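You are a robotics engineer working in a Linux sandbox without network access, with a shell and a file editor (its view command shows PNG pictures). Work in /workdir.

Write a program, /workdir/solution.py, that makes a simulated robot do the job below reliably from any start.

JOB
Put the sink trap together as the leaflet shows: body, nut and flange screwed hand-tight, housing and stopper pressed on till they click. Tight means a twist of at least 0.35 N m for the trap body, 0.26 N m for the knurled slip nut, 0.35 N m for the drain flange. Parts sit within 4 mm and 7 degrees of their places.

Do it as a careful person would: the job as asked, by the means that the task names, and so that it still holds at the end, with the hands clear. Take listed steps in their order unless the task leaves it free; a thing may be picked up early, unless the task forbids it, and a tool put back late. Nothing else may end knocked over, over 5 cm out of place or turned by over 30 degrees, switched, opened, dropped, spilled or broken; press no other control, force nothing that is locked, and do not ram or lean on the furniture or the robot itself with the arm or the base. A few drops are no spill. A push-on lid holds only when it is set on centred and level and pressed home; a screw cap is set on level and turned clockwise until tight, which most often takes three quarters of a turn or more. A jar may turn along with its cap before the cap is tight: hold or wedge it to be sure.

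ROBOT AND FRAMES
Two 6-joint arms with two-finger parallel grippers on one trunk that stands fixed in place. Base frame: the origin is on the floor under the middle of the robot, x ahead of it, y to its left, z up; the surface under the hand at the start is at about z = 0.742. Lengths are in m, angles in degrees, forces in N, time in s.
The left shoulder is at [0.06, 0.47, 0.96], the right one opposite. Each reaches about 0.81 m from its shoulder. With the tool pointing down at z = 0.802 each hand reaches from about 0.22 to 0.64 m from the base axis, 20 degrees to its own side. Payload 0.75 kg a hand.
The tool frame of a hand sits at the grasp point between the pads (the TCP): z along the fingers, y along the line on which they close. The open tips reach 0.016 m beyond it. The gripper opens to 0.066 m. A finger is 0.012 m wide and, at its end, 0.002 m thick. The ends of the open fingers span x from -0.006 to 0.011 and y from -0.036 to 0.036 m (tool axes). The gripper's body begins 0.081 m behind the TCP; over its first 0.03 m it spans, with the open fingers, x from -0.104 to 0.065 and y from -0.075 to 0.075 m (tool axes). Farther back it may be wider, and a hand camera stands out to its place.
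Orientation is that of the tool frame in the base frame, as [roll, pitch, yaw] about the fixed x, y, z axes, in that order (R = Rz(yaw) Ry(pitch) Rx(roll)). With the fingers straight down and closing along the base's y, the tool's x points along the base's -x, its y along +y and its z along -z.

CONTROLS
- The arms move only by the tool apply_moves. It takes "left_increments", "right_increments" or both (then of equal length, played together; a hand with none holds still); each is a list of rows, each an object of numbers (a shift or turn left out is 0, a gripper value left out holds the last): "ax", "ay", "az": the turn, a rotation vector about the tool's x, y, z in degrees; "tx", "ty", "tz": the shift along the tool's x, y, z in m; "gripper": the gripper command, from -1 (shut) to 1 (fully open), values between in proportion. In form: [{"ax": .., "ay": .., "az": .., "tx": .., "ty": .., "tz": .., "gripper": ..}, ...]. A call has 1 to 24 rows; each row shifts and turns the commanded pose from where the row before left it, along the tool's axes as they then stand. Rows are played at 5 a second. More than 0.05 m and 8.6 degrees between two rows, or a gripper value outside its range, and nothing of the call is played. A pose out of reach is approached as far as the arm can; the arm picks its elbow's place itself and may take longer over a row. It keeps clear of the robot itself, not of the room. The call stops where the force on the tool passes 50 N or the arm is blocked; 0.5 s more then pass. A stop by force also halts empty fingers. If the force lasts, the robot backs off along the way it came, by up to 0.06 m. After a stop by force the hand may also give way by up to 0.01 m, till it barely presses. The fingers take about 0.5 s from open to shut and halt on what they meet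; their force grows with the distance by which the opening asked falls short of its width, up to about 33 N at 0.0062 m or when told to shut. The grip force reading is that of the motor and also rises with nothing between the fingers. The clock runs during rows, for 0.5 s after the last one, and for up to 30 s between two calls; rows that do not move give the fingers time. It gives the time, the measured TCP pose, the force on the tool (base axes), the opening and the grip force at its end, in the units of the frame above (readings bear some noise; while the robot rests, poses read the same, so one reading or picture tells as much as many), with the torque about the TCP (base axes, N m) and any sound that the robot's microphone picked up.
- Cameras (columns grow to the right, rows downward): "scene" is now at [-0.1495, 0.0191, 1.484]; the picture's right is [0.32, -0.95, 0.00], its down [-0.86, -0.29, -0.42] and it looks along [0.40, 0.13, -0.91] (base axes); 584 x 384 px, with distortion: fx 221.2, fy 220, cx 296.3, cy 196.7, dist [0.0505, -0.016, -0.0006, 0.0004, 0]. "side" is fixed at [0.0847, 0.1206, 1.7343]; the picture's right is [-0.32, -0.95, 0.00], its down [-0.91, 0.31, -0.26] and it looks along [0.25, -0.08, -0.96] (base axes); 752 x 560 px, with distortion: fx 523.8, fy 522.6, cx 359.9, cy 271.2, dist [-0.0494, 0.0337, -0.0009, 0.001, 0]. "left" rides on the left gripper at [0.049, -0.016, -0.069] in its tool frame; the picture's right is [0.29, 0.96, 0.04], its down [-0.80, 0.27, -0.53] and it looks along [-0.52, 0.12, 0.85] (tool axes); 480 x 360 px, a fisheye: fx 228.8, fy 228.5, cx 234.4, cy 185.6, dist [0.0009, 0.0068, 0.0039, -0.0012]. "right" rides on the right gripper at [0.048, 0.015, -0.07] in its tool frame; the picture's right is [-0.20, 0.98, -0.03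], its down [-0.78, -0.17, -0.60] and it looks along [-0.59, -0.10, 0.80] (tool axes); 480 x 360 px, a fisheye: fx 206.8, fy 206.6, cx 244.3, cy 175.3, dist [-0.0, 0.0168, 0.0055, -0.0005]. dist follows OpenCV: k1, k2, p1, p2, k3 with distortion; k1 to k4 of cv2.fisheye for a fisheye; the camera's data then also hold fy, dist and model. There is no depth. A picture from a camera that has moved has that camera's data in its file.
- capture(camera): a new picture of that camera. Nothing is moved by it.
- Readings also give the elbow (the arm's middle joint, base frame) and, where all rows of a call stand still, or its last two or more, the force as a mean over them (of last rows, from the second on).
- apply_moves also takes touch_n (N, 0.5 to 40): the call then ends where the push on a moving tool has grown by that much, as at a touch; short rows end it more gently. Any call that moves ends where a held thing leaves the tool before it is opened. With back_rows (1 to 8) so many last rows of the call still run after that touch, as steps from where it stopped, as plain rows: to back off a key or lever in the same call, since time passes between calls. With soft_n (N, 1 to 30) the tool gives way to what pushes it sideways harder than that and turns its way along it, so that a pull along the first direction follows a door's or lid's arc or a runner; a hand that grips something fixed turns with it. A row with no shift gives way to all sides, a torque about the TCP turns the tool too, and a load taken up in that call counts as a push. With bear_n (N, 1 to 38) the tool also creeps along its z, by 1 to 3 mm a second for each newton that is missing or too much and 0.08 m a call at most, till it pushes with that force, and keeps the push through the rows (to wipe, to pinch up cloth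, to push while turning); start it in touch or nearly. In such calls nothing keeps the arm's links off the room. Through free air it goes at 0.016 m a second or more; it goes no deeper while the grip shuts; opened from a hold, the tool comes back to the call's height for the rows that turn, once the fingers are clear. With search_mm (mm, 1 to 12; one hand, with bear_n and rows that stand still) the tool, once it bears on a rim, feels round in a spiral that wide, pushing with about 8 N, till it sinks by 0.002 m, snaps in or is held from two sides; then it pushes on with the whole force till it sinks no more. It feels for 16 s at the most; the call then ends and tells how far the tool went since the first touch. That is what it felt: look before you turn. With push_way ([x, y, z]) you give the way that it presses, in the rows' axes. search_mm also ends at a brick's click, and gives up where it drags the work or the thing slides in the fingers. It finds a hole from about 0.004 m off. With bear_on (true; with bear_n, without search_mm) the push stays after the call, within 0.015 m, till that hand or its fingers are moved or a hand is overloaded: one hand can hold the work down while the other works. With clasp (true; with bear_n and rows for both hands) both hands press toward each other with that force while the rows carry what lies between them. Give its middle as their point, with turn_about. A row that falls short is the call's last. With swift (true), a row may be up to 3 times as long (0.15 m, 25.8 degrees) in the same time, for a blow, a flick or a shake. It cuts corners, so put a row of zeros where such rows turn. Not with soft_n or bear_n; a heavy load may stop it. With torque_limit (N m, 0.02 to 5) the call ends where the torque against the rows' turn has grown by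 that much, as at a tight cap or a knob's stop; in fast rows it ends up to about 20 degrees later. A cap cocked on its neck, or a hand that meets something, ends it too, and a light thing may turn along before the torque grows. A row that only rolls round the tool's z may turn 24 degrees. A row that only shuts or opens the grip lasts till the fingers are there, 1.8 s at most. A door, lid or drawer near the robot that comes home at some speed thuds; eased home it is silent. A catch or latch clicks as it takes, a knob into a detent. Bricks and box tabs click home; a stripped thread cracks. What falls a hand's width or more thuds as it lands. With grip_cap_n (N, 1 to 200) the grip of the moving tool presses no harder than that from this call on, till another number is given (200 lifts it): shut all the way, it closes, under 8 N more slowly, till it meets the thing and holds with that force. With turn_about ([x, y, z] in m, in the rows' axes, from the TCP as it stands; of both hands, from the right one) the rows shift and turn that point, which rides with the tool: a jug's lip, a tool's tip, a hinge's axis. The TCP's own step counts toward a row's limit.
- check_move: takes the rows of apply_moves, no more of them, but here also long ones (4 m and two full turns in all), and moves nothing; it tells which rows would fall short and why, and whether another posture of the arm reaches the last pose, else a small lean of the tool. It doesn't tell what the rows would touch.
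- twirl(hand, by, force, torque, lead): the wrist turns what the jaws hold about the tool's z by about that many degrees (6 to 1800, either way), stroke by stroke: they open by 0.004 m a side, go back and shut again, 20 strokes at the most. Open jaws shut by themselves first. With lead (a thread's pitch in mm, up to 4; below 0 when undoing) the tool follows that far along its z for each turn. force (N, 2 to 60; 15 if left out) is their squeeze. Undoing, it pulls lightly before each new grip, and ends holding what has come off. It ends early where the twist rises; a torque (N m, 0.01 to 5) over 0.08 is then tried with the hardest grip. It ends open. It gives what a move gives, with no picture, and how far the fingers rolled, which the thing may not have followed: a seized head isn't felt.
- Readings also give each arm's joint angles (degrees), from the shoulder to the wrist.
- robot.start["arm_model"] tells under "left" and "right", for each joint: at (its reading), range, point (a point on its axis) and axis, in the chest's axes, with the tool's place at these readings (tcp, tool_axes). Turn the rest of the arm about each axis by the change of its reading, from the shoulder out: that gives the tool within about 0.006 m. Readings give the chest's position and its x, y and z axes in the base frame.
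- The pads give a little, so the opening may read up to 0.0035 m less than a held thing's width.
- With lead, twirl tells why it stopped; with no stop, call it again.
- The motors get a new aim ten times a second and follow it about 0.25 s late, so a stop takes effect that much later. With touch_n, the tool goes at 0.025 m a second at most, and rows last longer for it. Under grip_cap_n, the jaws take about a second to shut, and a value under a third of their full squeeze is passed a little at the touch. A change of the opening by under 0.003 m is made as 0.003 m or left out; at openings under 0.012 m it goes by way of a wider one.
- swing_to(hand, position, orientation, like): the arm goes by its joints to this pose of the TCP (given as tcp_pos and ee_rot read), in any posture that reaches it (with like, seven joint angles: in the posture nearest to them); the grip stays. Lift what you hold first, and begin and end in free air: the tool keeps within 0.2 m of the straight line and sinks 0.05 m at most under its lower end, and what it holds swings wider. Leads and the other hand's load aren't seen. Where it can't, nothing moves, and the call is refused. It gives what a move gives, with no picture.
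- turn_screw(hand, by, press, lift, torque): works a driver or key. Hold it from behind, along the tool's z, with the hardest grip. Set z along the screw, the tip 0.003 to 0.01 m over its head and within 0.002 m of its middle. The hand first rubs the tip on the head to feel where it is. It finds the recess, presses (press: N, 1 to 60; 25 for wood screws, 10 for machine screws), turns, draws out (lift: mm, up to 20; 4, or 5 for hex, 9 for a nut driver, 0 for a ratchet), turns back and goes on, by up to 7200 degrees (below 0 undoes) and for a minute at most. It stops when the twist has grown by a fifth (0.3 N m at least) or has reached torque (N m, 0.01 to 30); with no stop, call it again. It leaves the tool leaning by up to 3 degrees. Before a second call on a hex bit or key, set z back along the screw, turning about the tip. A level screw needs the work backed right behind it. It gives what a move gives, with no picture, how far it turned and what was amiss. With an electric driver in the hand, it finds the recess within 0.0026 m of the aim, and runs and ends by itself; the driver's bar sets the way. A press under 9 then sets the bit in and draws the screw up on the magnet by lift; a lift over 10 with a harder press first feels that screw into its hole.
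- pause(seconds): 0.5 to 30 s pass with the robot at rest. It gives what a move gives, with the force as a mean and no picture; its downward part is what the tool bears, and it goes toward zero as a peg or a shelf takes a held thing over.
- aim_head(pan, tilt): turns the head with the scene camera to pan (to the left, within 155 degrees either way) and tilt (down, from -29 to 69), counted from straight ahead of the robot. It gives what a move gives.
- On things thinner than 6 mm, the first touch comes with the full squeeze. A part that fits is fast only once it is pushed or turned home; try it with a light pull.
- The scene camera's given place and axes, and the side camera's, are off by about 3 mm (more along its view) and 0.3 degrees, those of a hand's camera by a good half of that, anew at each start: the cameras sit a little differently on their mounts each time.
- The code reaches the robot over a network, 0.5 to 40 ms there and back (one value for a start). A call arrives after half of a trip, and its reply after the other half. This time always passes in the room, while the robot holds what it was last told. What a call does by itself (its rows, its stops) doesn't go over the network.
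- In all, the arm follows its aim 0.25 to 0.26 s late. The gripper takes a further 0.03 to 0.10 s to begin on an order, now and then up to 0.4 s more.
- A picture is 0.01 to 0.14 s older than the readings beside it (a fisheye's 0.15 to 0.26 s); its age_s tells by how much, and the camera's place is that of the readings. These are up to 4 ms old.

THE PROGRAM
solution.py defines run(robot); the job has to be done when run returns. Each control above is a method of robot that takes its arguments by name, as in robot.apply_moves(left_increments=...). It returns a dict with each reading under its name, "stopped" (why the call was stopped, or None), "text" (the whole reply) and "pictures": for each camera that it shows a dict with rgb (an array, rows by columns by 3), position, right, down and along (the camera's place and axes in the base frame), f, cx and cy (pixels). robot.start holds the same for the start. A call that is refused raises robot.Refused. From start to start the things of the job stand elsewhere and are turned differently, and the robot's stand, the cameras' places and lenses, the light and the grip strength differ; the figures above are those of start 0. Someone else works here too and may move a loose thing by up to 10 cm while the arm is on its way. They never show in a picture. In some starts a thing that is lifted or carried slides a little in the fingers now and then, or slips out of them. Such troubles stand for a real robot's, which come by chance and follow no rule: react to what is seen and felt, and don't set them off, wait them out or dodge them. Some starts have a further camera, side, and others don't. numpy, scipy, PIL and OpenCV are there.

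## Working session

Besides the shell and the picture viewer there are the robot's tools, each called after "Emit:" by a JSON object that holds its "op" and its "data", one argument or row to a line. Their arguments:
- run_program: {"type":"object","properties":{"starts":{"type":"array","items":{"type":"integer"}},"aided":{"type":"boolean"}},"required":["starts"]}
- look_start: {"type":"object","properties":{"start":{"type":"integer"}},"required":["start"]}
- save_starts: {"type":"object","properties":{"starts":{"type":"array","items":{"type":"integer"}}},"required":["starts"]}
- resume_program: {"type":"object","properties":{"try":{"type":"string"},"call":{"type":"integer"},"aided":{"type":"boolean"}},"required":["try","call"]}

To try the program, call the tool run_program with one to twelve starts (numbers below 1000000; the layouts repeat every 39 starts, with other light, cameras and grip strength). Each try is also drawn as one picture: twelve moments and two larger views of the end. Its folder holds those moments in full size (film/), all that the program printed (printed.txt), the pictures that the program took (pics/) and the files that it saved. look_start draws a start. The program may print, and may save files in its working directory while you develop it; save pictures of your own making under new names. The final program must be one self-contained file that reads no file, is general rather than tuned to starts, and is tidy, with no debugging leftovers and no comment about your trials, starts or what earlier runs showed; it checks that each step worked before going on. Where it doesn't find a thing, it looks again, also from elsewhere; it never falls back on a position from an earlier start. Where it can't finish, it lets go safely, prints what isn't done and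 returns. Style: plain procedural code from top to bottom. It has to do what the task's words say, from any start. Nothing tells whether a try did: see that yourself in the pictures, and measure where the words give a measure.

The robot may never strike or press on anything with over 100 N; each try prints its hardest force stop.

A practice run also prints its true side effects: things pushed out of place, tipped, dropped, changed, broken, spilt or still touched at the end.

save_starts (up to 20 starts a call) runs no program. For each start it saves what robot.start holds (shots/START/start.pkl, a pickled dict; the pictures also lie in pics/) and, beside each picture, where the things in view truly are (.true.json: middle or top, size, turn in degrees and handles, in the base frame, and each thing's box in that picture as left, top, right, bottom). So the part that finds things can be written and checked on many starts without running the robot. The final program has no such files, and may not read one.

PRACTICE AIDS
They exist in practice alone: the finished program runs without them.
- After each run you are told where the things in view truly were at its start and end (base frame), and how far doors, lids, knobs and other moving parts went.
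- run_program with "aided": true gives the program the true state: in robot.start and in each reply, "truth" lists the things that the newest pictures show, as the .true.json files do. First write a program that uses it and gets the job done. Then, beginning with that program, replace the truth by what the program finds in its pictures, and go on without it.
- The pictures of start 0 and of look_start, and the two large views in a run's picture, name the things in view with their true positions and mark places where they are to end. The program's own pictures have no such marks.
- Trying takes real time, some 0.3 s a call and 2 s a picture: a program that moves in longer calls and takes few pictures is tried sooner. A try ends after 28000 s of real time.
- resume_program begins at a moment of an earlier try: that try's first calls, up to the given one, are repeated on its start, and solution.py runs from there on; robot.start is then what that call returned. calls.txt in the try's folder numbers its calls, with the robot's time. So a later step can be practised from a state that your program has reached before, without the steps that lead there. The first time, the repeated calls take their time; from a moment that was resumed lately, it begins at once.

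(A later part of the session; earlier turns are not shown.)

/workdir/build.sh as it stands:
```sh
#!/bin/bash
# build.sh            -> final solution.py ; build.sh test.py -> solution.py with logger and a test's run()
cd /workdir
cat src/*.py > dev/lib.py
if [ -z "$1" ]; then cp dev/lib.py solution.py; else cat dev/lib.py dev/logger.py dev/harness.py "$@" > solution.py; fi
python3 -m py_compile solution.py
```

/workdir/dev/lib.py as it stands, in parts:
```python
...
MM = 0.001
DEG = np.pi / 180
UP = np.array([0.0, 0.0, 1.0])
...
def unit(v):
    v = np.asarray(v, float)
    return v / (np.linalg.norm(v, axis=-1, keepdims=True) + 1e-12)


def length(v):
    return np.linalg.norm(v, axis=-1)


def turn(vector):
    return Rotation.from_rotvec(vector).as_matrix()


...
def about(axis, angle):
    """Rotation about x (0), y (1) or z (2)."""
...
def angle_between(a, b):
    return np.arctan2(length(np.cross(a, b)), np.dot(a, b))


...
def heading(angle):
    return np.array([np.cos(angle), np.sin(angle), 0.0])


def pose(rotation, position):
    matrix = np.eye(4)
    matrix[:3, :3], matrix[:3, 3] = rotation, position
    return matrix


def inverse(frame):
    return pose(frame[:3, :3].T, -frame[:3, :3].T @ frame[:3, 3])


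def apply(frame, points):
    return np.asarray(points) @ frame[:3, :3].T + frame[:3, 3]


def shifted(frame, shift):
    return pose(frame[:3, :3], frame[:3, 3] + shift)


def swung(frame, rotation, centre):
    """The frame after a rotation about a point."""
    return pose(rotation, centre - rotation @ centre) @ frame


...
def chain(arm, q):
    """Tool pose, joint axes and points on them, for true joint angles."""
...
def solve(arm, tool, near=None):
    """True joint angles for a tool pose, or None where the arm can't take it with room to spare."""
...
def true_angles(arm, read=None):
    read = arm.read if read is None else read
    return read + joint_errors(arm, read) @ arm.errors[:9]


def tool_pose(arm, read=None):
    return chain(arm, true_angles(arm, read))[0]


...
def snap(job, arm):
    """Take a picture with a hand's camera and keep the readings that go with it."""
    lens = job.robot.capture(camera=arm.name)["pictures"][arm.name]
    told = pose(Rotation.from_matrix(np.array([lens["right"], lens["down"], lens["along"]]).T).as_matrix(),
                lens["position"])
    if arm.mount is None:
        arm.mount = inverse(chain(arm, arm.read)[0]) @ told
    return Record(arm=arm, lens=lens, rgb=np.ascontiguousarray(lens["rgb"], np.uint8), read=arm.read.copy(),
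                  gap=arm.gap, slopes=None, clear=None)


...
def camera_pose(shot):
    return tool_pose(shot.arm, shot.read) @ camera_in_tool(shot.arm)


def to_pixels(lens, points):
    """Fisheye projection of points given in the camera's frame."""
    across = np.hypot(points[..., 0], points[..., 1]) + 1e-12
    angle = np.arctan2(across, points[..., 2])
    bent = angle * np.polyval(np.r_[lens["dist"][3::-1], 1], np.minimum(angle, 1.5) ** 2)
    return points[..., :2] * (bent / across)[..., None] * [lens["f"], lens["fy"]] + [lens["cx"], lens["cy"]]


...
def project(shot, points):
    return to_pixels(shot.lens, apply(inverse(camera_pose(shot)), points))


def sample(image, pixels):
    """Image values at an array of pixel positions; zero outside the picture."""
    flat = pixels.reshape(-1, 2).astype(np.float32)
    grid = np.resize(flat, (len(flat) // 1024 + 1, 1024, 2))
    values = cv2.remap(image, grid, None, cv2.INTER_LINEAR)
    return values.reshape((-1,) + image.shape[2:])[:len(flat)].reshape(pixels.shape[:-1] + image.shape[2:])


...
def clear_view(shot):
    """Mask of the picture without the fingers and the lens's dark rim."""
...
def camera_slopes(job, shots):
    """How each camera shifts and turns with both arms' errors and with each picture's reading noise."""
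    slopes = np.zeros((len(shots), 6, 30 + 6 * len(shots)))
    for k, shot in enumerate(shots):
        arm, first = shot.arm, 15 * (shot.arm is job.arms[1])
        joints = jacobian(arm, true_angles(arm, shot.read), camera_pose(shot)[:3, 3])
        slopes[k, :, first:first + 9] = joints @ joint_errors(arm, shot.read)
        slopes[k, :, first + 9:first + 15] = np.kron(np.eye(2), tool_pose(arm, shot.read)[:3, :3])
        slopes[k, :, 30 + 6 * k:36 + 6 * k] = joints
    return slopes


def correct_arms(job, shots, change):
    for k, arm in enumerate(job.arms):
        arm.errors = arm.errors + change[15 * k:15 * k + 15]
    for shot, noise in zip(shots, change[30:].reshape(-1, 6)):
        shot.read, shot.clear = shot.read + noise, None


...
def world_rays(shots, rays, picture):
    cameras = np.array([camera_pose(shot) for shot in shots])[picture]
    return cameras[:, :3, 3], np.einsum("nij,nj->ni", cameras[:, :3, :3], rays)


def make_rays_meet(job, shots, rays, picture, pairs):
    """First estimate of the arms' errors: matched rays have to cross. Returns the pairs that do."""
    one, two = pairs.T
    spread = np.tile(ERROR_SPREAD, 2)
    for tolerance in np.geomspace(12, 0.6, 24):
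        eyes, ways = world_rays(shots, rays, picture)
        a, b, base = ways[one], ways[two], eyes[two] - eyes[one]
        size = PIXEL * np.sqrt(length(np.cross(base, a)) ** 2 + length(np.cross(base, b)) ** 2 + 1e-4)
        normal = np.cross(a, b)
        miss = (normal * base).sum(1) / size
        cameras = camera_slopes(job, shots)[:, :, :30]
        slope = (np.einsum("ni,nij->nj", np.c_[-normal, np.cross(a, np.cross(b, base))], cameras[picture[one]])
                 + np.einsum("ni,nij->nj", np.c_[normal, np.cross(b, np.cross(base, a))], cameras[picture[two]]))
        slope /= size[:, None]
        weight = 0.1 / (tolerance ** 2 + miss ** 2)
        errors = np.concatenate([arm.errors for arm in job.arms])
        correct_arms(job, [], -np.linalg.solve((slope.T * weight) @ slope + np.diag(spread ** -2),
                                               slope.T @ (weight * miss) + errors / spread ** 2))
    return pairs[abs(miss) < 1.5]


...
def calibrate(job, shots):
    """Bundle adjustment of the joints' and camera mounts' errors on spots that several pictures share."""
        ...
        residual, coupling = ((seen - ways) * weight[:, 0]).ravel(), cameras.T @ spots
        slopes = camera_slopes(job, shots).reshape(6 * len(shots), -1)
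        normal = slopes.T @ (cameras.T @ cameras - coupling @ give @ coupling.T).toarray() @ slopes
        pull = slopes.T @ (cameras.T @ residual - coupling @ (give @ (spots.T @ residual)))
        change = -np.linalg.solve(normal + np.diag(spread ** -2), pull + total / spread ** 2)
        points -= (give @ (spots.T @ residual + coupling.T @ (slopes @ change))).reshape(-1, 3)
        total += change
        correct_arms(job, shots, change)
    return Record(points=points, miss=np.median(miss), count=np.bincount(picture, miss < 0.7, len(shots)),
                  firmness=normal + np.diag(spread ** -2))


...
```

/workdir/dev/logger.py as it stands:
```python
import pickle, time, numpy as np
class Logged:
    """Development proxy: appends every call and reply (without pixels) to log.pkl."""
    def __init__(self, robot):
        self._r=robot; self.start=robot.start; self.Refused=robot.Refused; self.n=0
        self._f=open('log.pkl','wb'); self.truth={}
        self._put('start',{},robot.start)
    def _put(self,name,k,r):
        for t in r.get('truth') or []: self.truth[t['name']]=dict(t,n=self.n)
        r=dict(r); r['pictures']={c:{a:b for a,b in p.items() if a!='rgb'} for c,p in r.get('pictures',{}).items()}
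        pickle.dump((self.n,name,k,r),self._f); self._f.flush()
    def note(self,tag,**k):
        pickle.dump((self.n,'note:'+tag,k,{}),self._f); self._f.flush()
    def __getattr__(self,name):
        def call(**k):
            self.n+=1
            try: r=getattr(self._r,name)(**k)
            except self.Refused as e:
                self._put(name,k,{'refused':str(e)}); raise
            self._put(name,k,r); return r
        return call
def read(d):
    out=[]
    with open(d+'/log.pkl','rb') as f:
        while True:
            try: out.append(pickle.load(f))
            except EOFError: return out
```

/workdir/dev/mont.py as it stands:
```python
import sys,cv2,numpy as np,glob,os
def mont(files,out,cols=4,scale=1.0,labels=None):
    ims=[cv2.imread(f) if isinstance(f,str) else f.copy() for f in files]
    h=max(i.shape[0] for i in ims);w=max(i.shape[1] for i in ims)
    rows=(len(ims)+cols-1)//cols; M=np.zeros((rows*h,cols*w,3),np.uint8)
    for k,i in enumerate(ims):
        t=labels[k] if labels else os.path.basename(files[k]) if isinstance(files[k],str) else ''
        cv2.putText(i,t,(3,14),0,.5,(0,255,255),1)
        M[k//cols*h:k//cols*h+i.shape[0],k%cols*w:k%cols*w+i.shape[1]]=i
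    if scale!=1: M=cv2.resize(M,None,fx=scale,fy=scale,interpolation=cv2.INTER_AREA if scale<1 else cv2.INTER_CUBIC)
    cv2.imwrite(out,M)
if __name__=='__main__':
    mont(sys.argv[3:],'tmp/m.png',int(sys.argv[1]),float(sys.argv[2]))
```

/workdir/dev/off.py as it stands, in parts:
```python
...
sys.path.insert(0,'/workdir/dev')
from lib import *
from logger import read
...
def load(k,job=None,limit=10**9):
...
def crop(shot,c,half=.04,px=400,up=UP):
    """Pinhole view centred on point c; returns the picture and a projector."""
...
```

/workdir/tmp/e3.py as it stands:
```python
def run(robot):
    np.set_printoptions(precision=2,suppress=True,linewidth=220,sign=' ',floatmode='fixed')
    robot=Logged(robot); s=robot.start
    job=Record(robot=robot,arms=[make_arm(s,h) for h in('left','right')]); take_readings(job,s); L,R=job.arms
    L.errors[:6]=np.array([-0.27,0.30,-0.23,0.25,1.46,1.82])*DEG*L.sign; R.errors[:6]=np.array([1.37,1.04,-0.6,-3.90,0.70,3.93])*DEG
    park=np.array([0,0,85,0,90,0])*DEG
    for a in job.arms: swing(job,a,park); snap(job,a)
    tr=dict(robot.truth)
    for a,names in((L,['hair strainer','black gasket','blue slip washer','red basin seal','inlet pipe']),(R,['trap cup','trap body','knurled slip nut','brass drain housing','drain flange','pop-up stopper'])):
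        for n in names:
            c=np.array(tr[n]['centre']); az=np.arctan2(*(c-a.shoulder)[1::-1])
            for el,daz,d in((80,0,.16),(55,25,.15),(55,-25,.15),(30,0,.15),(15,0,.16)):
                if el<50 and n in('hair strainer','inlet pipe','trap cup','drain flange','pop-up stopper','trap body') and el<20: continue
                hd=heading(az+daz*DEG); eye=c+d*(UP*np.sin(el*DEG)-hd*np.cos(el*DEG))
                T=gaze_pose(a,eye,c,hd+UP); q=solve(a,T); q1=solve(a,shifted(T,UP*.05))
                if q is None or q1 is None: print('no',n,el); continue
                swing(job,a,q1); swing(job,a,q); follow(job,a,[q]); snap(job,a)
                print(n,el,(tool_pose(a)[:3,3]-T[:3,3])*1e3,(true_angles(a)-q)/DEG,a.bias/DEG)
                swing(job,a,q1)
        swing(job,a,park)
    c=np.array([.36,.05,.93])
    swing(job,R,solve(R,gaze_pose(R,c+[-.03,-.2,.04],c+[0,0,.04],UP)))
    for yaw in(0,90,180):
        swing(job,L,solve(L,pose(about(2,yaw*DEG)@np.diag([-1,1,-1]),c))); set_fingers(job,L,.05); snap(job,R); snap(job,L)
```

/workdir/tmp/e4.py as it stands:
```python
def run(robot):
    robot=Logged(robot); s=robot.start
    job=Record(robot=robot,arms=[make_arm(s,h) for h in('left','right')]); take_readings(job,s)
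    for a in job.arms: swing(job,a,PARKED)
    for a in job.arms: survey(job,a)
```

View /workdir/tmp/m.png

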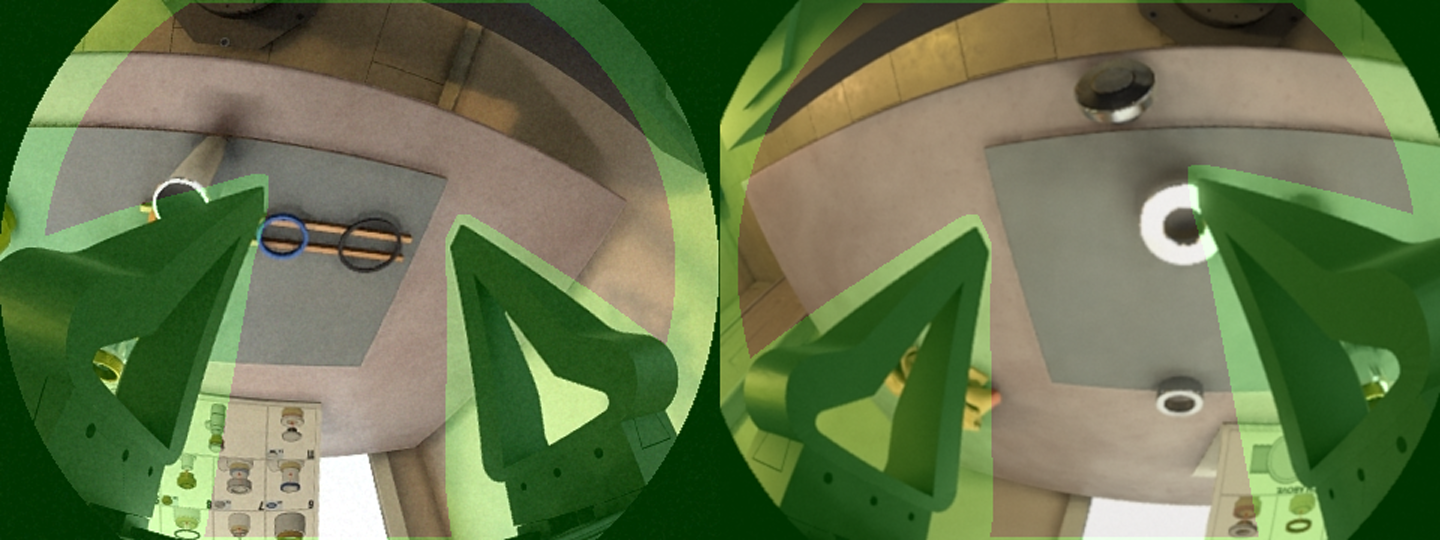

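```bash
cd /workdir && cat > src/40_parts.py <<'E'


# ---------------------------------------------------------------- parts

# Each part is a stack of tubes (inner radius, outer radius, bottom, top), in mm at the nominal size.
SHAPES = {
    "cup": [(0, 27, 0, 3), (18.8, 27, 0, 40), (18.8, 22, 40, 52)],
    "strainer": [(14, 17.2, 0, 17.5), (0, 6.3, 41.5, 56)],
    "gasket": [(23.2, 27, 0, 3)],
    "body": [(16.4, 27, 0, 44.5), (16.4, 19.5, 44.5, 56)],
    "pipe": [(13, 16, 0, 75)],
    "washer": [(16.7, 19.5, 0, 6)],
    "nut": [(16.4, 24.8, 0, 18)],
    "housing": [(16.4, 20, 0, 16), (16.4, 27, 16, 33), (16.4, 19.4, 33, 39)],
    "seal": [(20.5, 27, 0, 7)],
    "flange": [(12.3, 15.5, 0, 15), (12.3, 29, 15, 21)],
    "stopper": [(0, 11, 0, 18.5), (0, 24, 18.5, 25)],
}
EDGE_STEPS = np.arange(-12, 12.1, 0.5)


def make_part(name, frame):
    """frame: the middle of the part's underside, in the base frame or, while a hand holds it, in the tool's."""
    return Record(name=name, shape=np.array(SHAPES[name]) * MM, frame=frame, hand=None)


def place_of(part, shot=None):
    if part.hand is None:
        return part.frame
    return tool_pose(part.hand, shot and shot.reads[part.hand.name]) @ part.frame


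def behind(tubes, points, eye):
    """Which of the points the tubes hide from the eye; all in the tubes' frame."""
    inner, outer, low, high = (tubes + np.array([1, -1, 1, -1]) * 0.2 * MM).T[:, :, None]
    way = eye - points + 1e-9
    ends = np.sort(np.clip([(low - points[:, 2]) / way[:, 2], (high - points[:, 2]) / way[:, 2]], 0, 1), 0)
    closest = np.clip(-(points * way)[:, :2].sum(1) / (way ** 2)[:, :2].sum(1), *ends)
    radius = length(points[:, :2] + np.array([*ends, closest])[..., None] * way[:, :2])
    return np.any((ends[1] > ends[0]) & (radius[2] < outer) & (radius.max(0) > inner), 0)


def outline(tubes, eye, spacing):
    """Points on the rims and flanks that the eye sees, and the way the outline runs there."""
    points, ways = [], []
    rims = {(r, z) for inner, outer, low, high in tubes for r, z in
            [(outer, low), (outer, high)] + [(inner, z) for z in (low, high) if (tubes[:, 2:] == z).sum() == 1]}
    for radius, z in sorted(rim for rim in rims if rim[0] > 0):
        angle = np.linspace(0, 2 * np.pi, int(2 * np.pi * radius / spacing), endpoint=False)
        points.append(np.c_[radius * np.cos(angle), radius * np.sin(angle), z + 0 * angle])
        ways.append(np.c_[-np.sin(angle), np.cos(angle), 0 * angle])
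    for _, outer, low, high in tubes[tubes[:, 1] < 0.8 * length(eye[:2])]:
        z = np.arange(low + spacing, high - spacing / 2, spacing)[:, None]
        for side in (-1, 1):
            points.append(outer * heading(np.arctan2(eye[1], eye[0]) + side * np.arccos(outer / length(eye[:2])))
                          + z * UP)
            ways.append(UP + 0 * z)
    points, ways = np.vstack(points), np.vstack(ways)
    seen = ~behind(tubes, points, eye)
    return points[seen], ways[seen]


def contrast(shot):
    """The picture, smoothed a little, on a scale on which its grain is about the same everywhere."""
    if shot.smooth is None:
        shot.smooth = cv2.GaussianBlur(np.sqrt(shot.rgb.astype(np.float32) + 20), (0, 0), 0.7)
    return shot.smooth


def edges_near(job, shot, part, others=(), spacing=2 * MM):
    """Follow a part's outline through a picture. Gives its points, how the picture's outline shifts
    crosswise when they move, and where and how strong the edges are that lie beside each."""
    frame, camera = place_of(part, shot), camera_pose(shot)
    points, ways = outline(part.shape * job.scale, apply(inverse(frame), camera[:3, 3]), spacing)
    points, ways = apply(frame, points), ways @ frame[:3, :3].T
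    nudged = to_pixels(shot.lens, apply(inverse(camera), points[:, None] + 0.1 * MM * np.eye(4, 3, -1)))
    seen = sample(clear_view(shot), nudged[:, 0]) > 0
    for other in others:
        if other is not part:
            into = inverse(place_of(other, shot))
            seen &= ~behind(other.shape * job.scale, apply(into, points), apply(into, camera[:3, 3]))
    pixels, slope = nudged[seen, 0], (nudged[seen, 1:] - nudged[seen, :1]) / (0.1 * MM)
    along = np.einsum("ni,nij->nj", ways[seen], slope)
    across = unit(along)[:, ::-1] * [1, -1]
    grid = pixels[:, None] + across[:, None] * EDGE_STEPS[:, None]
    profile = sum(sample(contrast(shot), grid + k * spacing * along[:, None]) for k in (-0.33, 0, 0.33)) / 3
    step = length(profile[:, 2:] - profile[:, :-2])
    before, at, after = step[:, :-2], step[:, 1:-1], step[:, 2:]
    peak = (at > before) & (at >= after) & (sample(clear_view(shot), grid[:, 2:-2]) > 0)
    return Record(points=points[seen], pixels=pixels, slope=np.einsum("nij,nj->ni", slope, across),
                  offset=EDGE_STEPS[2:-2] + peak * 0.25 * (after - before) / (abs(2 * at - before - after) + 1e-9),
                  strength=peak * at ** 2 / (at ** 2 + 0.6 ** 2), span=np.minimum(length(along) * spacing, 4))


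def likeness(edges, blur):
    """For each outline point: how well edges within blur pixels bear it out, and their mean offset."""
    weight = edges.strength * np.exp(-0.5 * (edges.offset / blur) ** 2)
    total = weight.sum(1)
    return np.minimum(total, 1), (weight * edges.offset).sum(1) / (total + 1e-9)


def fit_parts(job, shots, parts, others=(), doubt=3 * MM, tilt=2 * DEG, size=1e-5):
    """Shift and tilt parts that hang together until their outlines lie on the pictures' edges.
    Returns the share of the outline that is borne out."""
    start = place_of(parts[0], shots[0])
    spread = np.r_[[3 * doubt] * 3, tilt, tilt, size, np.full(3 * len(shots), 0.3 * MM)]
    total, score = np.zeros(len(spread)), 0.0
    for reach in np.geomspace(doubt, 0.15 * MM, 14):
        normal, pull, borne, whole = np.diag(spread ** -2), -total / spread ** 2, 0, 1e-9
        frame = place_of(parts[0], shots[0])
        centre = apply(frame, parts[0].shape[-1, 3] * job.scale * UP)
        for k, shot in enumerate(shots):
            carried = place_of(parts[0], shot) @ inverse(frame)
            for part in parts:
                edges = edges_near(job, shot, part, [*parts, *others])
                slope = edges.slope @ carried[:3, :3]
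                lever = apply(inverse(carried), edges.points) - centre
                rows = np.zeros((len(slope), len(spread)))
                rows[:, :6] = np.c_[slope, np.cross(lever, slope) @ start[:3, :2], (lever * slope).sum(1)]
                rows[:, 6 + 3 * k:9 + 3 * k] = slope * (part.hand is not shot.arm)
                edges.offset = edges.offset - (rows[:, 6:] @ total[6:])[:, None]
                blur = np.clip(reach * length(slope), 0.6, 5)
                weight, offset = likeness(edges, blur[:, None])
                borne, whole = borne + weight @ edges.span, whole + edges.span.sum()
                weight = 0.05 * weight * edges.span / blur ** 2
                normal += (rows.T * weight) @ rows
                pull += rows.T @ (weight * offset)
        change = np.linalg.solve(normal, pull) * 1.3
        total += change
        job.scale *= 1 + change[5]
        move = shifted(swung(np.eye(4), turn(start[:3, :2] @ change[3:5]), centre),
                       change[:3] + change[5] * (frame[:3, 3] - centre))
        for part, before in [(part, place_of(part, shots[0])) for part in parts]:
            part.frame = part.frame @ inverse(before) @ move @ before
        score = borne / whole
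    return score
E
python3 - <<'E'
s=open('/workdir/src/30_cam.py').read()
s=s.replace('''read=arm.read.copy(),
                  gap=arm.gap, slopes=None, clear=None)''','''gap=arm.gap,
                  reads={each.name: each.read.copy() for each in job.arms}, smooth=None, clear=None)''')
s=s.replace("tool_pose(shot.arm, shot.read)","tool_pose(shot.arm, shot.reads[shot.arm.name])")
open('/workdir/src/30_cam.py','w').write(s)
s=open('/workdir/src/35_calib.py').read()
s=s.replace("arm, first = shot.arm, 15 *","arm, read, first = shot.arm, shot.reads[shot.arm.name], 15 *").replace("arm, shot.read)","arm, read)")
s=s.replace("        shot.read, shot.clear = shot.read + noise, None","        shot.reads[shot.arm.name] += noise\n        shot.clear = None")
open('/workdir/src/35_calib.py','w').write(s)
E
cat > dev/harness.py <<'E'
LONG={'cup':'trap cup','strainer':'hair strainer','gasket':'black gasket','body':'trap body','pipe':'inlet pipe','washer':'blue slip washer','nut':'knurled slip nut','housing':'brass drain housing','seal':'red basin seal','flange':'drain flange','stopper':'pop-up stopper'}
SCALES=[.93,.948,1.056,.948,.927,.962,.945,.929,1.079,1.023,1.041,.931,.931,1.021,.948,1.072,1.079,1.021,.946,.999,1.033,.967,1.04,1.019,1.072,.931]
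def true_part(truth,name,s):
    t=truth[LONG[name]]; c=np.array(t['centre'],float); y=(t['yaw']+90)*DEG
    if name=='body': c=c-10.2*MM*s*heading(y)
    c[2]-=SHAPES[name][-1][3]*MM*s/2
    return make_part(name,pose(about(2,y),c))
def tilt_of(F): return angle_between(F[:3,2],UP)/DEG
np.set_printoptions(precision=2,suppress=True,linewidth=220,sign=' ',floatmode='fixed')
E
sed -i 's#^cat src/\*.py > dev/lib.py#cat src/*.py > dev/lib.py; (echo "from lib import *"; cat dev/harness.py) > dev/harn.py#' build.sh
sed -i 's#^from lib import \*#from harn import *#' dev/off.py
cat >> dev/off.py <<'E'
def loadcal(k):
    job,shots=load(k); e,reads,r=pickle.load(open(f'/workdir/tmp/cal_{k}.pkl','rb'))
    for a,x in zip(job.arms,e): a.errors=x
    for s,x in zip(shots,reads): s.reads[s.arm.name]=x
    job.cal=r; job.scale=SCALES[int(k.split('_')[1])]
    return job,shots
def overlay(job,shot,parts,half=.04,px=300,others=(),c=None):
    F=place_of(parts[0],shot); c=apply(F,UP*parts[0].shape[-1,3]*job.scale*.6) if c is None else c
    im,pr=crop(shot,c,half,px,up=np.array([.01,0,1]))
    for p in parts:
        e=edges_near(job,shot,p,[*parts,*others]); w,_=likeness(e,.6)
        for u,k in zip(pr(e.points),w): cv2.circle(im,np.round(u*16).astype(int).tolist(),14,(0,255,0) if k>.3 else (255,0,255),-1,cv2.LINE_AA,4)
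    return im
def views(shots,p,n=8):
    c=p.frame[:3,3]+UP*p.shape[-1,3]
    v=[s for s in shots if sample(clear_view(s),project(s,c[None]))[0]>0]
    return sorted(v,key=lambda s:length(camera_pose(s)[:3,3]-c))[:n]
E
./build.sh tmp/e4.py
cat > tmp/f1.py <<'E'
import sys; sys.path.insert(0,'/workdir/dev')
from off import *
for k in sys.argv[1:]:
    job,shots=loadcal(k); ims=[]; print(k,job.scale); s0=job.scale
    for n in SHAPES:
        job.scale=s0
        p=true_part(job.truth,n,job.scale); F=p.frame.copy(); v=views(shots,p); t=time.time()
        sc=fit_parts(job,v,[p],doubt=4*MM,size=.03,tilt=4*DEG)
        print('%-9s'%n,(p.frame[:3,3]-F[:3,3])/MM,'tilt %.1f/%.1f sc %.2f s %.3f t %.1f'%(tilt_of(p.frame),job.truth[LONG[n]].get('tilt',0),sc,job.scale/s0,time.time()-t),len(v))
        ims+=[overlay(job,s,[p],px=230) for s in v[:3]]
mont(ims,'tmp/m.png',6,1)
E
python3 tmp/f1.py 8_0 8_3 8_2
```

```text
8_0 0.93
cup       [-1.36  1.07  1.60] tilt 1.0/0.0 sc 0.48 s 1.005 t 0.3 8
strainer  [-0.78  1.23  1.13] tilt 0.6/0.0 sc 0.56 s 1.010 t 0.2 8
gasket    [-0.31  1.66  0.22] tilt 1.0/0.0 sc 0.61 s 0.999 t 0.2 8
body      [-1.63  0.34 -0.36] tilt 2.2/0.0 sc 0.36 s 0.977 t 0.2 8
pipe      [-0.88  1.12  1.16] tilt 0.5/0.0 sc 0.48 s 0.998 t 0.1 7
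washer    [ 0.32  1.89  0.34] tilt 0.5/0.0 sc 0.52 s 1.004 t 0.1 8
nut       [-1.50  0.68  0.34] tilt 0.2/0.0 sc 0.49 s 0.987 t 0.2 8
housing   [-4.29  0.21  0.92] tilt 8.8/10.0 sc 0.53 s 0.985 t 0.2 8
seal      [-0.72  1.91  0.98] tilt 0.3/0.0 sc 0.68 s 0.999 t 0.2 8
flange    [-1.23  1.41  1.29] tilt 1.5/0.0 sc 0.46 s 0.979 t 0.2 8
stopper   [-1.74  1.55 -0.21] tilt 2.3/0.0 sc 0.40 s 0.989 t 0.1 8
8_3 0.948
cup       [-1.58  3.57  3.94] tilt 0.5/0.0 sc 0.48 s 0.994 t 0.2 8
strainer  [ 0.02  4.13  4.92] tilt 1.0/0.0 sc 0.55 s 0.998 t 0.2 8
gasket    [-4.31  2.13  2.48] tilt 0.4/0.0 sc 0.61 s 0.998 t 0.2 8
body      [-1.20  3.48  3.16] tilt 2.0/0.0 sc 0.39 s 0.980 t 0.2 8
pipe      [-3.21  3.98  5.00] tilt 0.2/0.0 sc 0.56 s 0.992 t 0.1 8
washer    [-2.84  2.51  3.88] tilt 0.6/0.0 sc 0.60 s 0.998 t 0.1 8
nut       [-1.39  5.23  4.12] tilt 0.6/0.0 sc 0.56 s 0.981 t 0.2 8
housing   [-1.52  2.46  3.18] tilt 0.6/0.0 sc 0.59 s 0.992 t 0.2 8
seal      [-2.38  3.07  4.64] tilt 0.5/0.0 sc 0.70 s 0.996 t 0.2 8
flange    [-1.06  3.20  3.15] tilt 2.6/0.0 sc 0.54 s 0.984 t 0.2 8
stopper   [ 0.70  4.84  1.52] tilt 1.0/0.0 sc 0.54 s 0.988 t 0.1 8
8_2 1.056
cup       [ 2.79  0.04  0.19] tilt 1.2/0.0 sc 0.38 s 0.975 t 0.3 8
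strainer  [ 3.55 -1.00 -0.10] tilt 0.3/0.0 sc 0.57 s 1.006 t 0.2 8
gasket    [ 5.52 -0.79  0.12] tilt 0.8/0.0 sc 0.64 s 0.999 t 0.2 8
body      [ 0.71  1.30 -0.66] tilt 2.8/0.0 sc 0.34 s 0.970 t 0.2 8
pipe      [ 4.95 -1.42  1.03] tilt 0.2/0.0 sc 0.54 s 0.996 t 0.2 8
washer    [ 3.51 -1.29 -0.54] tilt 6.1/0.0 sc 0.53 s 0.984 t 0.1 8
nut       [ 3.00 -1.38 -0.45] tilt 1.7/0.0 sc 0.50 s 0.987 t 0.2 8
housing   [ 3.71 -0.99 -0.52] tilt 1.3/0.0 sc 0.55 s 0.989 t 0.3 8
seal      [ 4.40 -1.07  1.04] tilt 0.3/0.0 sc 0.69 s 1.000 t 0.2 8
flange    [ 4.02 -1.50 -0.89] tilt 2.7/0.0 sc 0.44 s 0.978 t 0.2 8
stopper   [ 1.87 -0.74 -2.94] tilt 2.1/0.0 sc 0.47 s 0.978 t 0.1 8
```

View /workdir/tmp/m.png

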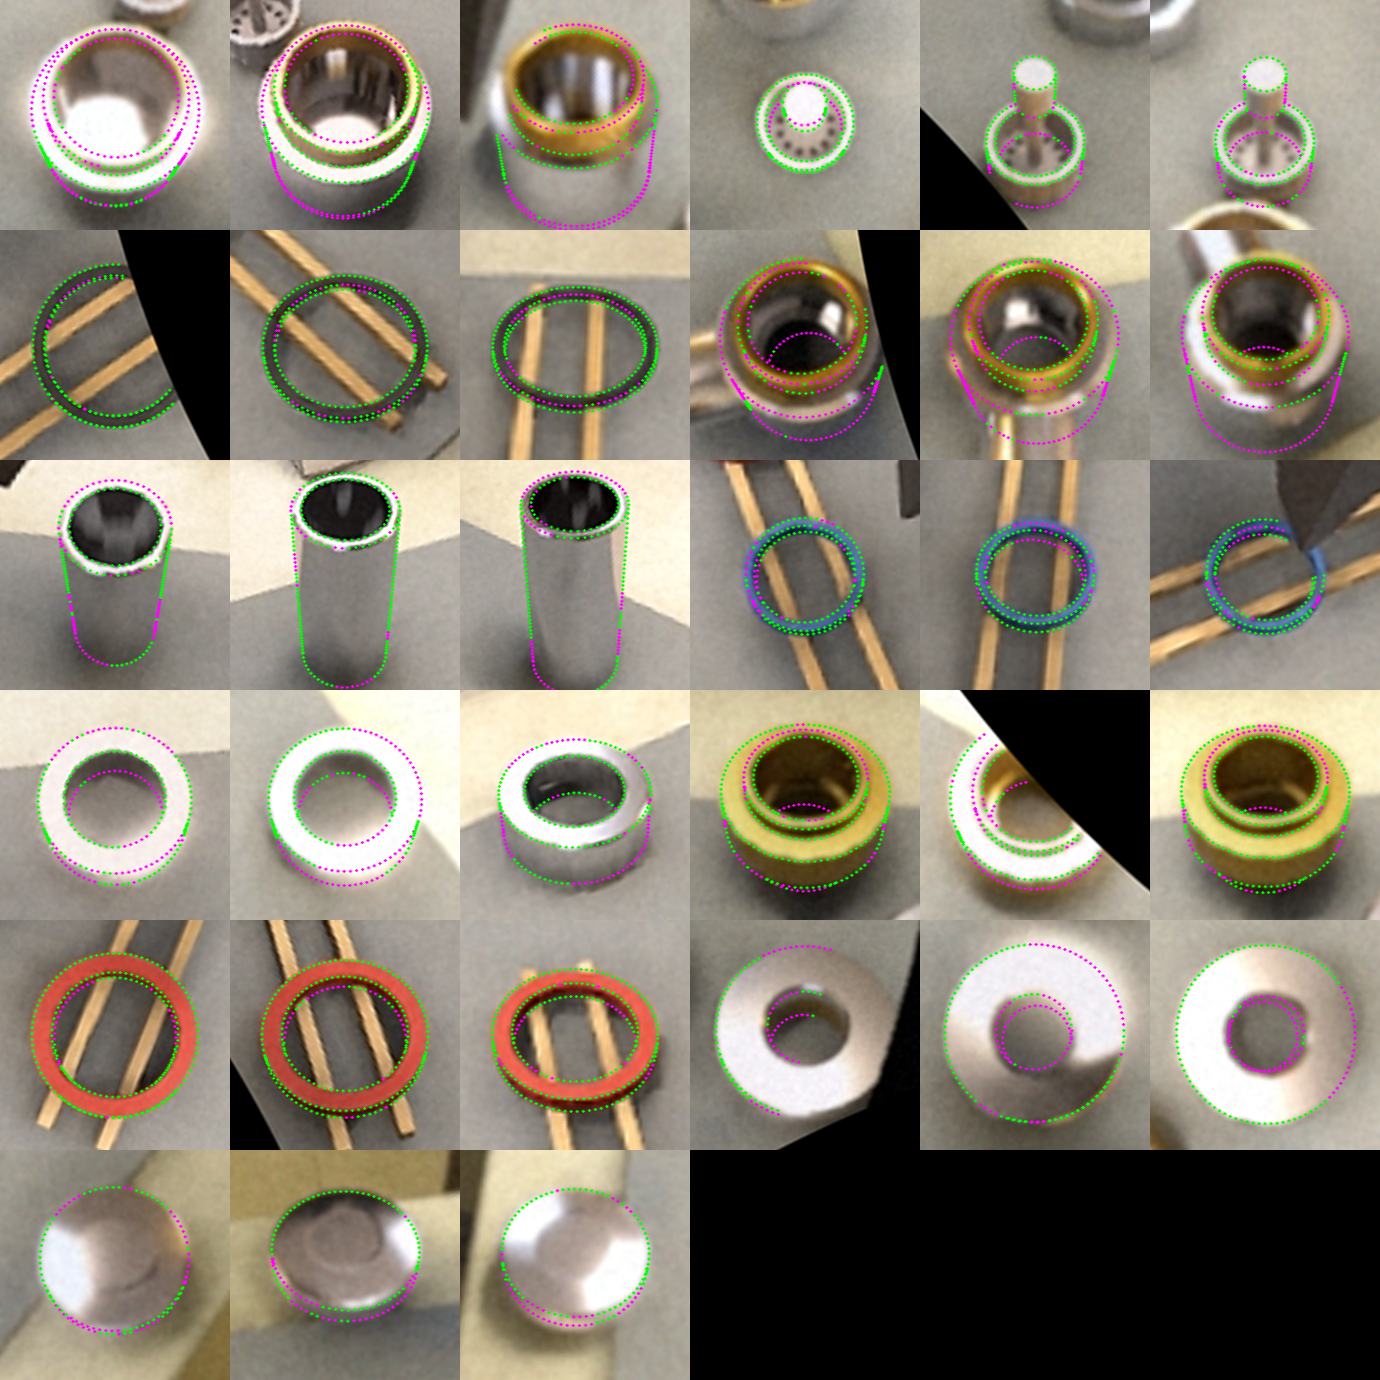

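```bash
cd /workdir && cat > tmp/c2.py <<'E'
import sys; sys.path.insert(0,'/workdir/dev')
from off import *
import lib,inspect
src=inspect.getsource(lib.calibrate).replace("return Record(points=points,","return Record(H=(cameras.T @ cameras - coupling @ give @ coupling.T).toarray(),g=(cameras.T @ residual - coupling @ (give @ (spots.T @ residual))),slopes=slopes,spread=spread,total=total,points=points,")
exec(src,lib.__dict__)
for k in sys.argv[1:]:
    job,shots=load(k); r=lib.calibrate(job,shots)
    # extra params: base shift 3, tilt 2, upper, fore
    X=np.zeros((len(shots),6,14))
    for i,s in enumerate(shots):
        o=7*(s.arm is job.arms[1]); e=camera_pose(s)[:3,3]; _,ax,P=chain(s.arm,true_angles(s.arm,s.reads[s.arm.name]))
        X[i,:3,o:o+3]=np.eye(3)*MM
        for j in range(2): X[i,:3,o+3+j]=np.cross(np.eye(3)[j],e-s.arm.shoulder)*.1*DEG; X[i,3+j,o+3+j]=.1*DEG
        X[i,:3,o+5]=unit(P[2]-P[1])*MM; X[i,:3,o+6]=unit(P[3]-P[2])*MM
    S=np.c_[r.slopes,X.reshape(-1,14)]
    print(k,'noise',r.total[30:].reshape(-1,6).std(0)/DEG*100)
    for nm,sp in dict(none=[0]*7,shift=[3,3,3,0,0,0,0],tilt=[0,0,0,3,3,0,0],link=[0,0,0,0,0,2,2],all=[3,3,3,3,3,2,2]).items():
        sp=np.r_[r.spread,np.tile(sp,2)+1e-6]; N=S.T@r.H@S+np.diag(sp**-2); g=S.T@r.g+np.r_[r.total,np.zeros(14)]/sp**2
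        c=-np.linalg.solve(N,g); print('  %-6s gain %6.1f'%(nm,-g@c),c[-14:])
E
python3 tmp/c2.py 8_0 8_2 8_3 8_5 8_8 8_15; python3 tmp/f1.py 8_5 8_8 8_15 | grep -E "8_|strain|gask|pipe|seal|nut|hous"
```

```text
8_0 noise [ 1.45  0.90  0.88  0.77  0.88  0.69]
  none   gain    0.0 [-0.00 -0.00 -0.00  0.00 -0.00  0.00  0.00  0.00  0.00  0.00  0.00  0.00 -0.00 -0.00]
  shift  gain    2.7 [-0.36 -0.12 -1.31  0.00  0.00  0.00  0.00  0.36  0.08  1.31 -0.00 -0.00 -0.00 -0.00]
  tilt   gain    2.5 [-0.00 -0.00 -0.00  1.64  0.02  0.00  0.00  0.00  0.00  0.00  1.36 -0.01 -0.00 -0.00]
  link   gain    1.0 [-0.00  0.00 -0.00  0.00 -0.00  0.17  0.51  0.00 -0.00  0.00  0.00  0.00 -0.18  0.03]
  all    gain    4.4 [-0.40  0.05 -1.03  0.96 -0.02  0.41  0.22  0.38 -0.07  1.03  0.71  0.03 -0.51  0.37]
8_2 noise [ 1.11  0.76  1.05  0.99  0.77  0.76]
  none   gain    0.0 [-0.00  0.00 -0.00 -0.00  0.00 -0.00 -0.00  0.00 -0.00  0.00  0.00 -0.00 -0.00 -0.00]
  shift  gain    1.6 [-0.36  0.49 -0.47 -0.00  0.00  0.00 -0.00  0.36 -0.51  0.49  0.00 -0.00 -0.00  0.00]
  tilt   gain    5.1 [-0.00  0.00 -0.00  0.29  1.40 -0.00 -0.00  0.00 -0.00  0.00  1.26 -1.41 -0.00  0.00]
  link   gain    1.2 [-0.00  0.00 -0.00 -0.00  0.00 -0.35 -0.39  0.00 -0.00  0.00  0.00 -0.00 -0.34 -0.02]
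  all    gain    7.8 [-0.33  0.60 -0.60 -0.16  1.50  0.07 -0.25  0.32 -0.64  0.64  1.17 -1.56 -0.33  0.74]
8_3 noise [ 1.24  1.22  1.21  0.78  0.88  0.59]
  none   gain    0.0 [ 0.00  0.00 -0.00 -0.00  0.00 -0.00 -0.00 -0.00 -0.00  0.00  0.00 -0.00 -0.00 -0.00]
  shift  gain    8.0 [ 0.19  1.45 -0.16 -0.00  0.00 -0.00  0.00 -0.20 -1.44  0.19  0.00 -0.00  0.00 -0.00]
  tilt   gain    1.4 [ 0.00  0.00 -0.00 -0.66  0.20 -0.00 -0.00 -0.00 -0.00  0.00  0.93 -0.22 -0.00 -0.00]
  link   gain    7.3 [ 0.00  0.00  0.00 -0.00  0.00 -1.01 -0.54 -0.00 -0.00 -0.00  0.00 -0.00 -0.67 -1.17]
  all    gain   12.1 [ 0.20  1.49 -0.04 -1.32  0.22 -0.39  0.27 -0.19 -1.49  0.11  1.46 -0.29 -0.07 -0.32]
8_5 noise [ 2.61  1.30  1.04  1.58  0.84  1.49]
  none   gain    0.0 [ 0.00  0.00  0.00 -0.00 -0.00  0.00  0.00 -0.00 -0.00 -0.00  0.00  0.00 -0.00  0.00]
  shift  gain    0.7 [ 0.29  0.15  0.60 -0.00 -0.00  0.00  0.00 -0.29 -0.12 -0.59  0.00  0.00 -0.00  0.00]
  tilt   gain    5.0 [ 0.00  0.00  0.00 -1.37 -1.17  0.00  0.00 -0.00 -0.00 -0.00 -0.32  1.17 -0.00 -0.00]
  link   gain    3.0 [ 0.00  0.00  0.00 -0.00 -0.00  0.15  0.14 -0.00 -0.00 -0.00  0.00  0.00 -0.87  0.51]
  all    gain    8.4 [ 0.23  0.52  0.35 -0.96 -1.25  0.29  0.63 -0.23 -0.45 -0.29  0.40  1.20 -0.63  0.58]
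8_8 noise [ 2.55  1.15  0.92  1.28  0.84  1.19]
  none   gain    0.0 [ 0.00  0.00 -0.00  0.00 -0.00 -0.00 -0.00 -0.00 -0.00  0.00  0.00  0.00 -0.00  0.00]
  shift  gain    2.7 [ 0.42  0.63 -0.54  0.00 -0.00 -0.00 -0.00 -0.43 -0.60  0.56 -0.00  0.00 -0.00  0.00]
  tilt   gain   14.4 [ 0.00  0.00 -0.00  0.30 -2.34 -0.00 -0.00 -0.00 -0.00  0.00 -0.05  2.38 -0.00  0.00]
  link   gain    4.0 [ 0.00  0.00 -0.00  0.00 -0.00 -0.66 -0.54 -0.00 -0.00  0.00  0.00  0.00 -0.62  0.57]
  all    gain   18.9 [ 0.42  0.65 -0.20  0.09 -2.39 -0.27 -0.14 -0.42 -0.63  0.23  0.24  2.35 -0.45  0.76]
8_15 noise [ 1.82  1.01  1.11  0.75  0.97  1.08]
  none   gain    0.0 [-0.00 -0.00 -0.00  0.00 -0.00  0.00  0.00  0.00  0.00  0.00 -0.00  0.00  0.00  0.00]
  shift  gain    3.6 [-0.37 -0.83 -0.12  0.00 -0.00  0.00  0.00  0.37  0.81  0.10 -0.00  0.00 -0.00 -0.00]
  tilt   gain    5.1 [-0.00 -0.00 -0.00  0.28 -1.51  0.00  0.00  0.00  0.00  0.00 -0.26  1.54  0.00  0.00]
  link   gain    4.7 [-0.00 -0.00 -0.00  0.00 -0.00  0.50  1.11  0.00  0.00  0.00 -0.00  0.00  0.07  0.58]
  all    gain   10.5 [-0.42 -0.75  0.07  0.45 -1.49  0.04  0.78  0.41  0.76 -0.10 -0.59  1.54 -0.23  0.02]
8_5 0.962
strainer  [ 3.10 -1.10 -1.85] tilt 1.0/0.0 sc 0.52 s 1.013 t 0.1 5
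gasket    [ 2.74 -0.55 -0.67] tilt 1.2/0.0 sc 0.51 s 0.995 t 0.2 8
pipe      [ 2.49 -1.18 -0.12] tilt 1.1/0.0 sc 0.40 s 0.980 t 0.1 7
nut       [ 3.36 -0.77 -0.14] tilt 6.2/11.0 sc 0.39 s 0.977 t 0.2 8
housing   [ 3.58 -1.54 -0.07] tilt 1.8/0.0 sc 0.51 s 0.986 t 0.2 8
seal      [ 2.63 -0.70 -0.09] tilt 0.3/0.0 sc 0.62 s 1.003 t 0.2 8
8_8 1.079
strainer  [-5.08  5.71  2.05] tilt 0.4/0.0 sc 0.62 s 1.004 t 0.2 8
gasket    [-5.02  4.09 -0.79] tilt 1.9/0.0 sc 0.30 s 0.959 t 0.2 8
pipe      [-4.48 -0.38 -0.09] tilt 4.3/0.0 sc 0.33 s 0.996 t 0.2 8
nut       [-3.08  2.87  0.72] tilt 1.6/0.0 sc 0.49 s 0.992 t 0.2 8
housing   [-0.92  6.69  3.36] tilt 1.3/0.0 sc 0.57 s 0.989 t 0.3 8
seal      [-3.83  2.62 -2.31] tilt 9.8/0.0 sc 0.42 s 0.941 t 0.2 8
8_15 1.072
strainer  [ 4.09 -3.12  1.39] tilt 2.5/0.0 sc 0.46 s 0.975 t 0.2 8
gasket    [ 4.89 -1.20 -0.38] tilt 1.8/0.0 sc 0.34 s 0.950 t 0.2 8
pipe      [ 6.79 -0.59  1.51] tilt 0.3/0.0 sc 0.48 s 0.999 t 0.1 6
nut       [ 3.19 -4.74  1.10] tilt 0.4/0.0 sc 0.52 s 0.977 t 0.2 8
housing   [ 4.46 -3.12 -0.04] tilt 1.1/0.0 sc 0.51 s 0.992 t 0.3 8
seal      [ 1.87 -0.39 -1.35] tilt 0.7/0.0 sc 0.31 s 0.922 t 0.2 8
```

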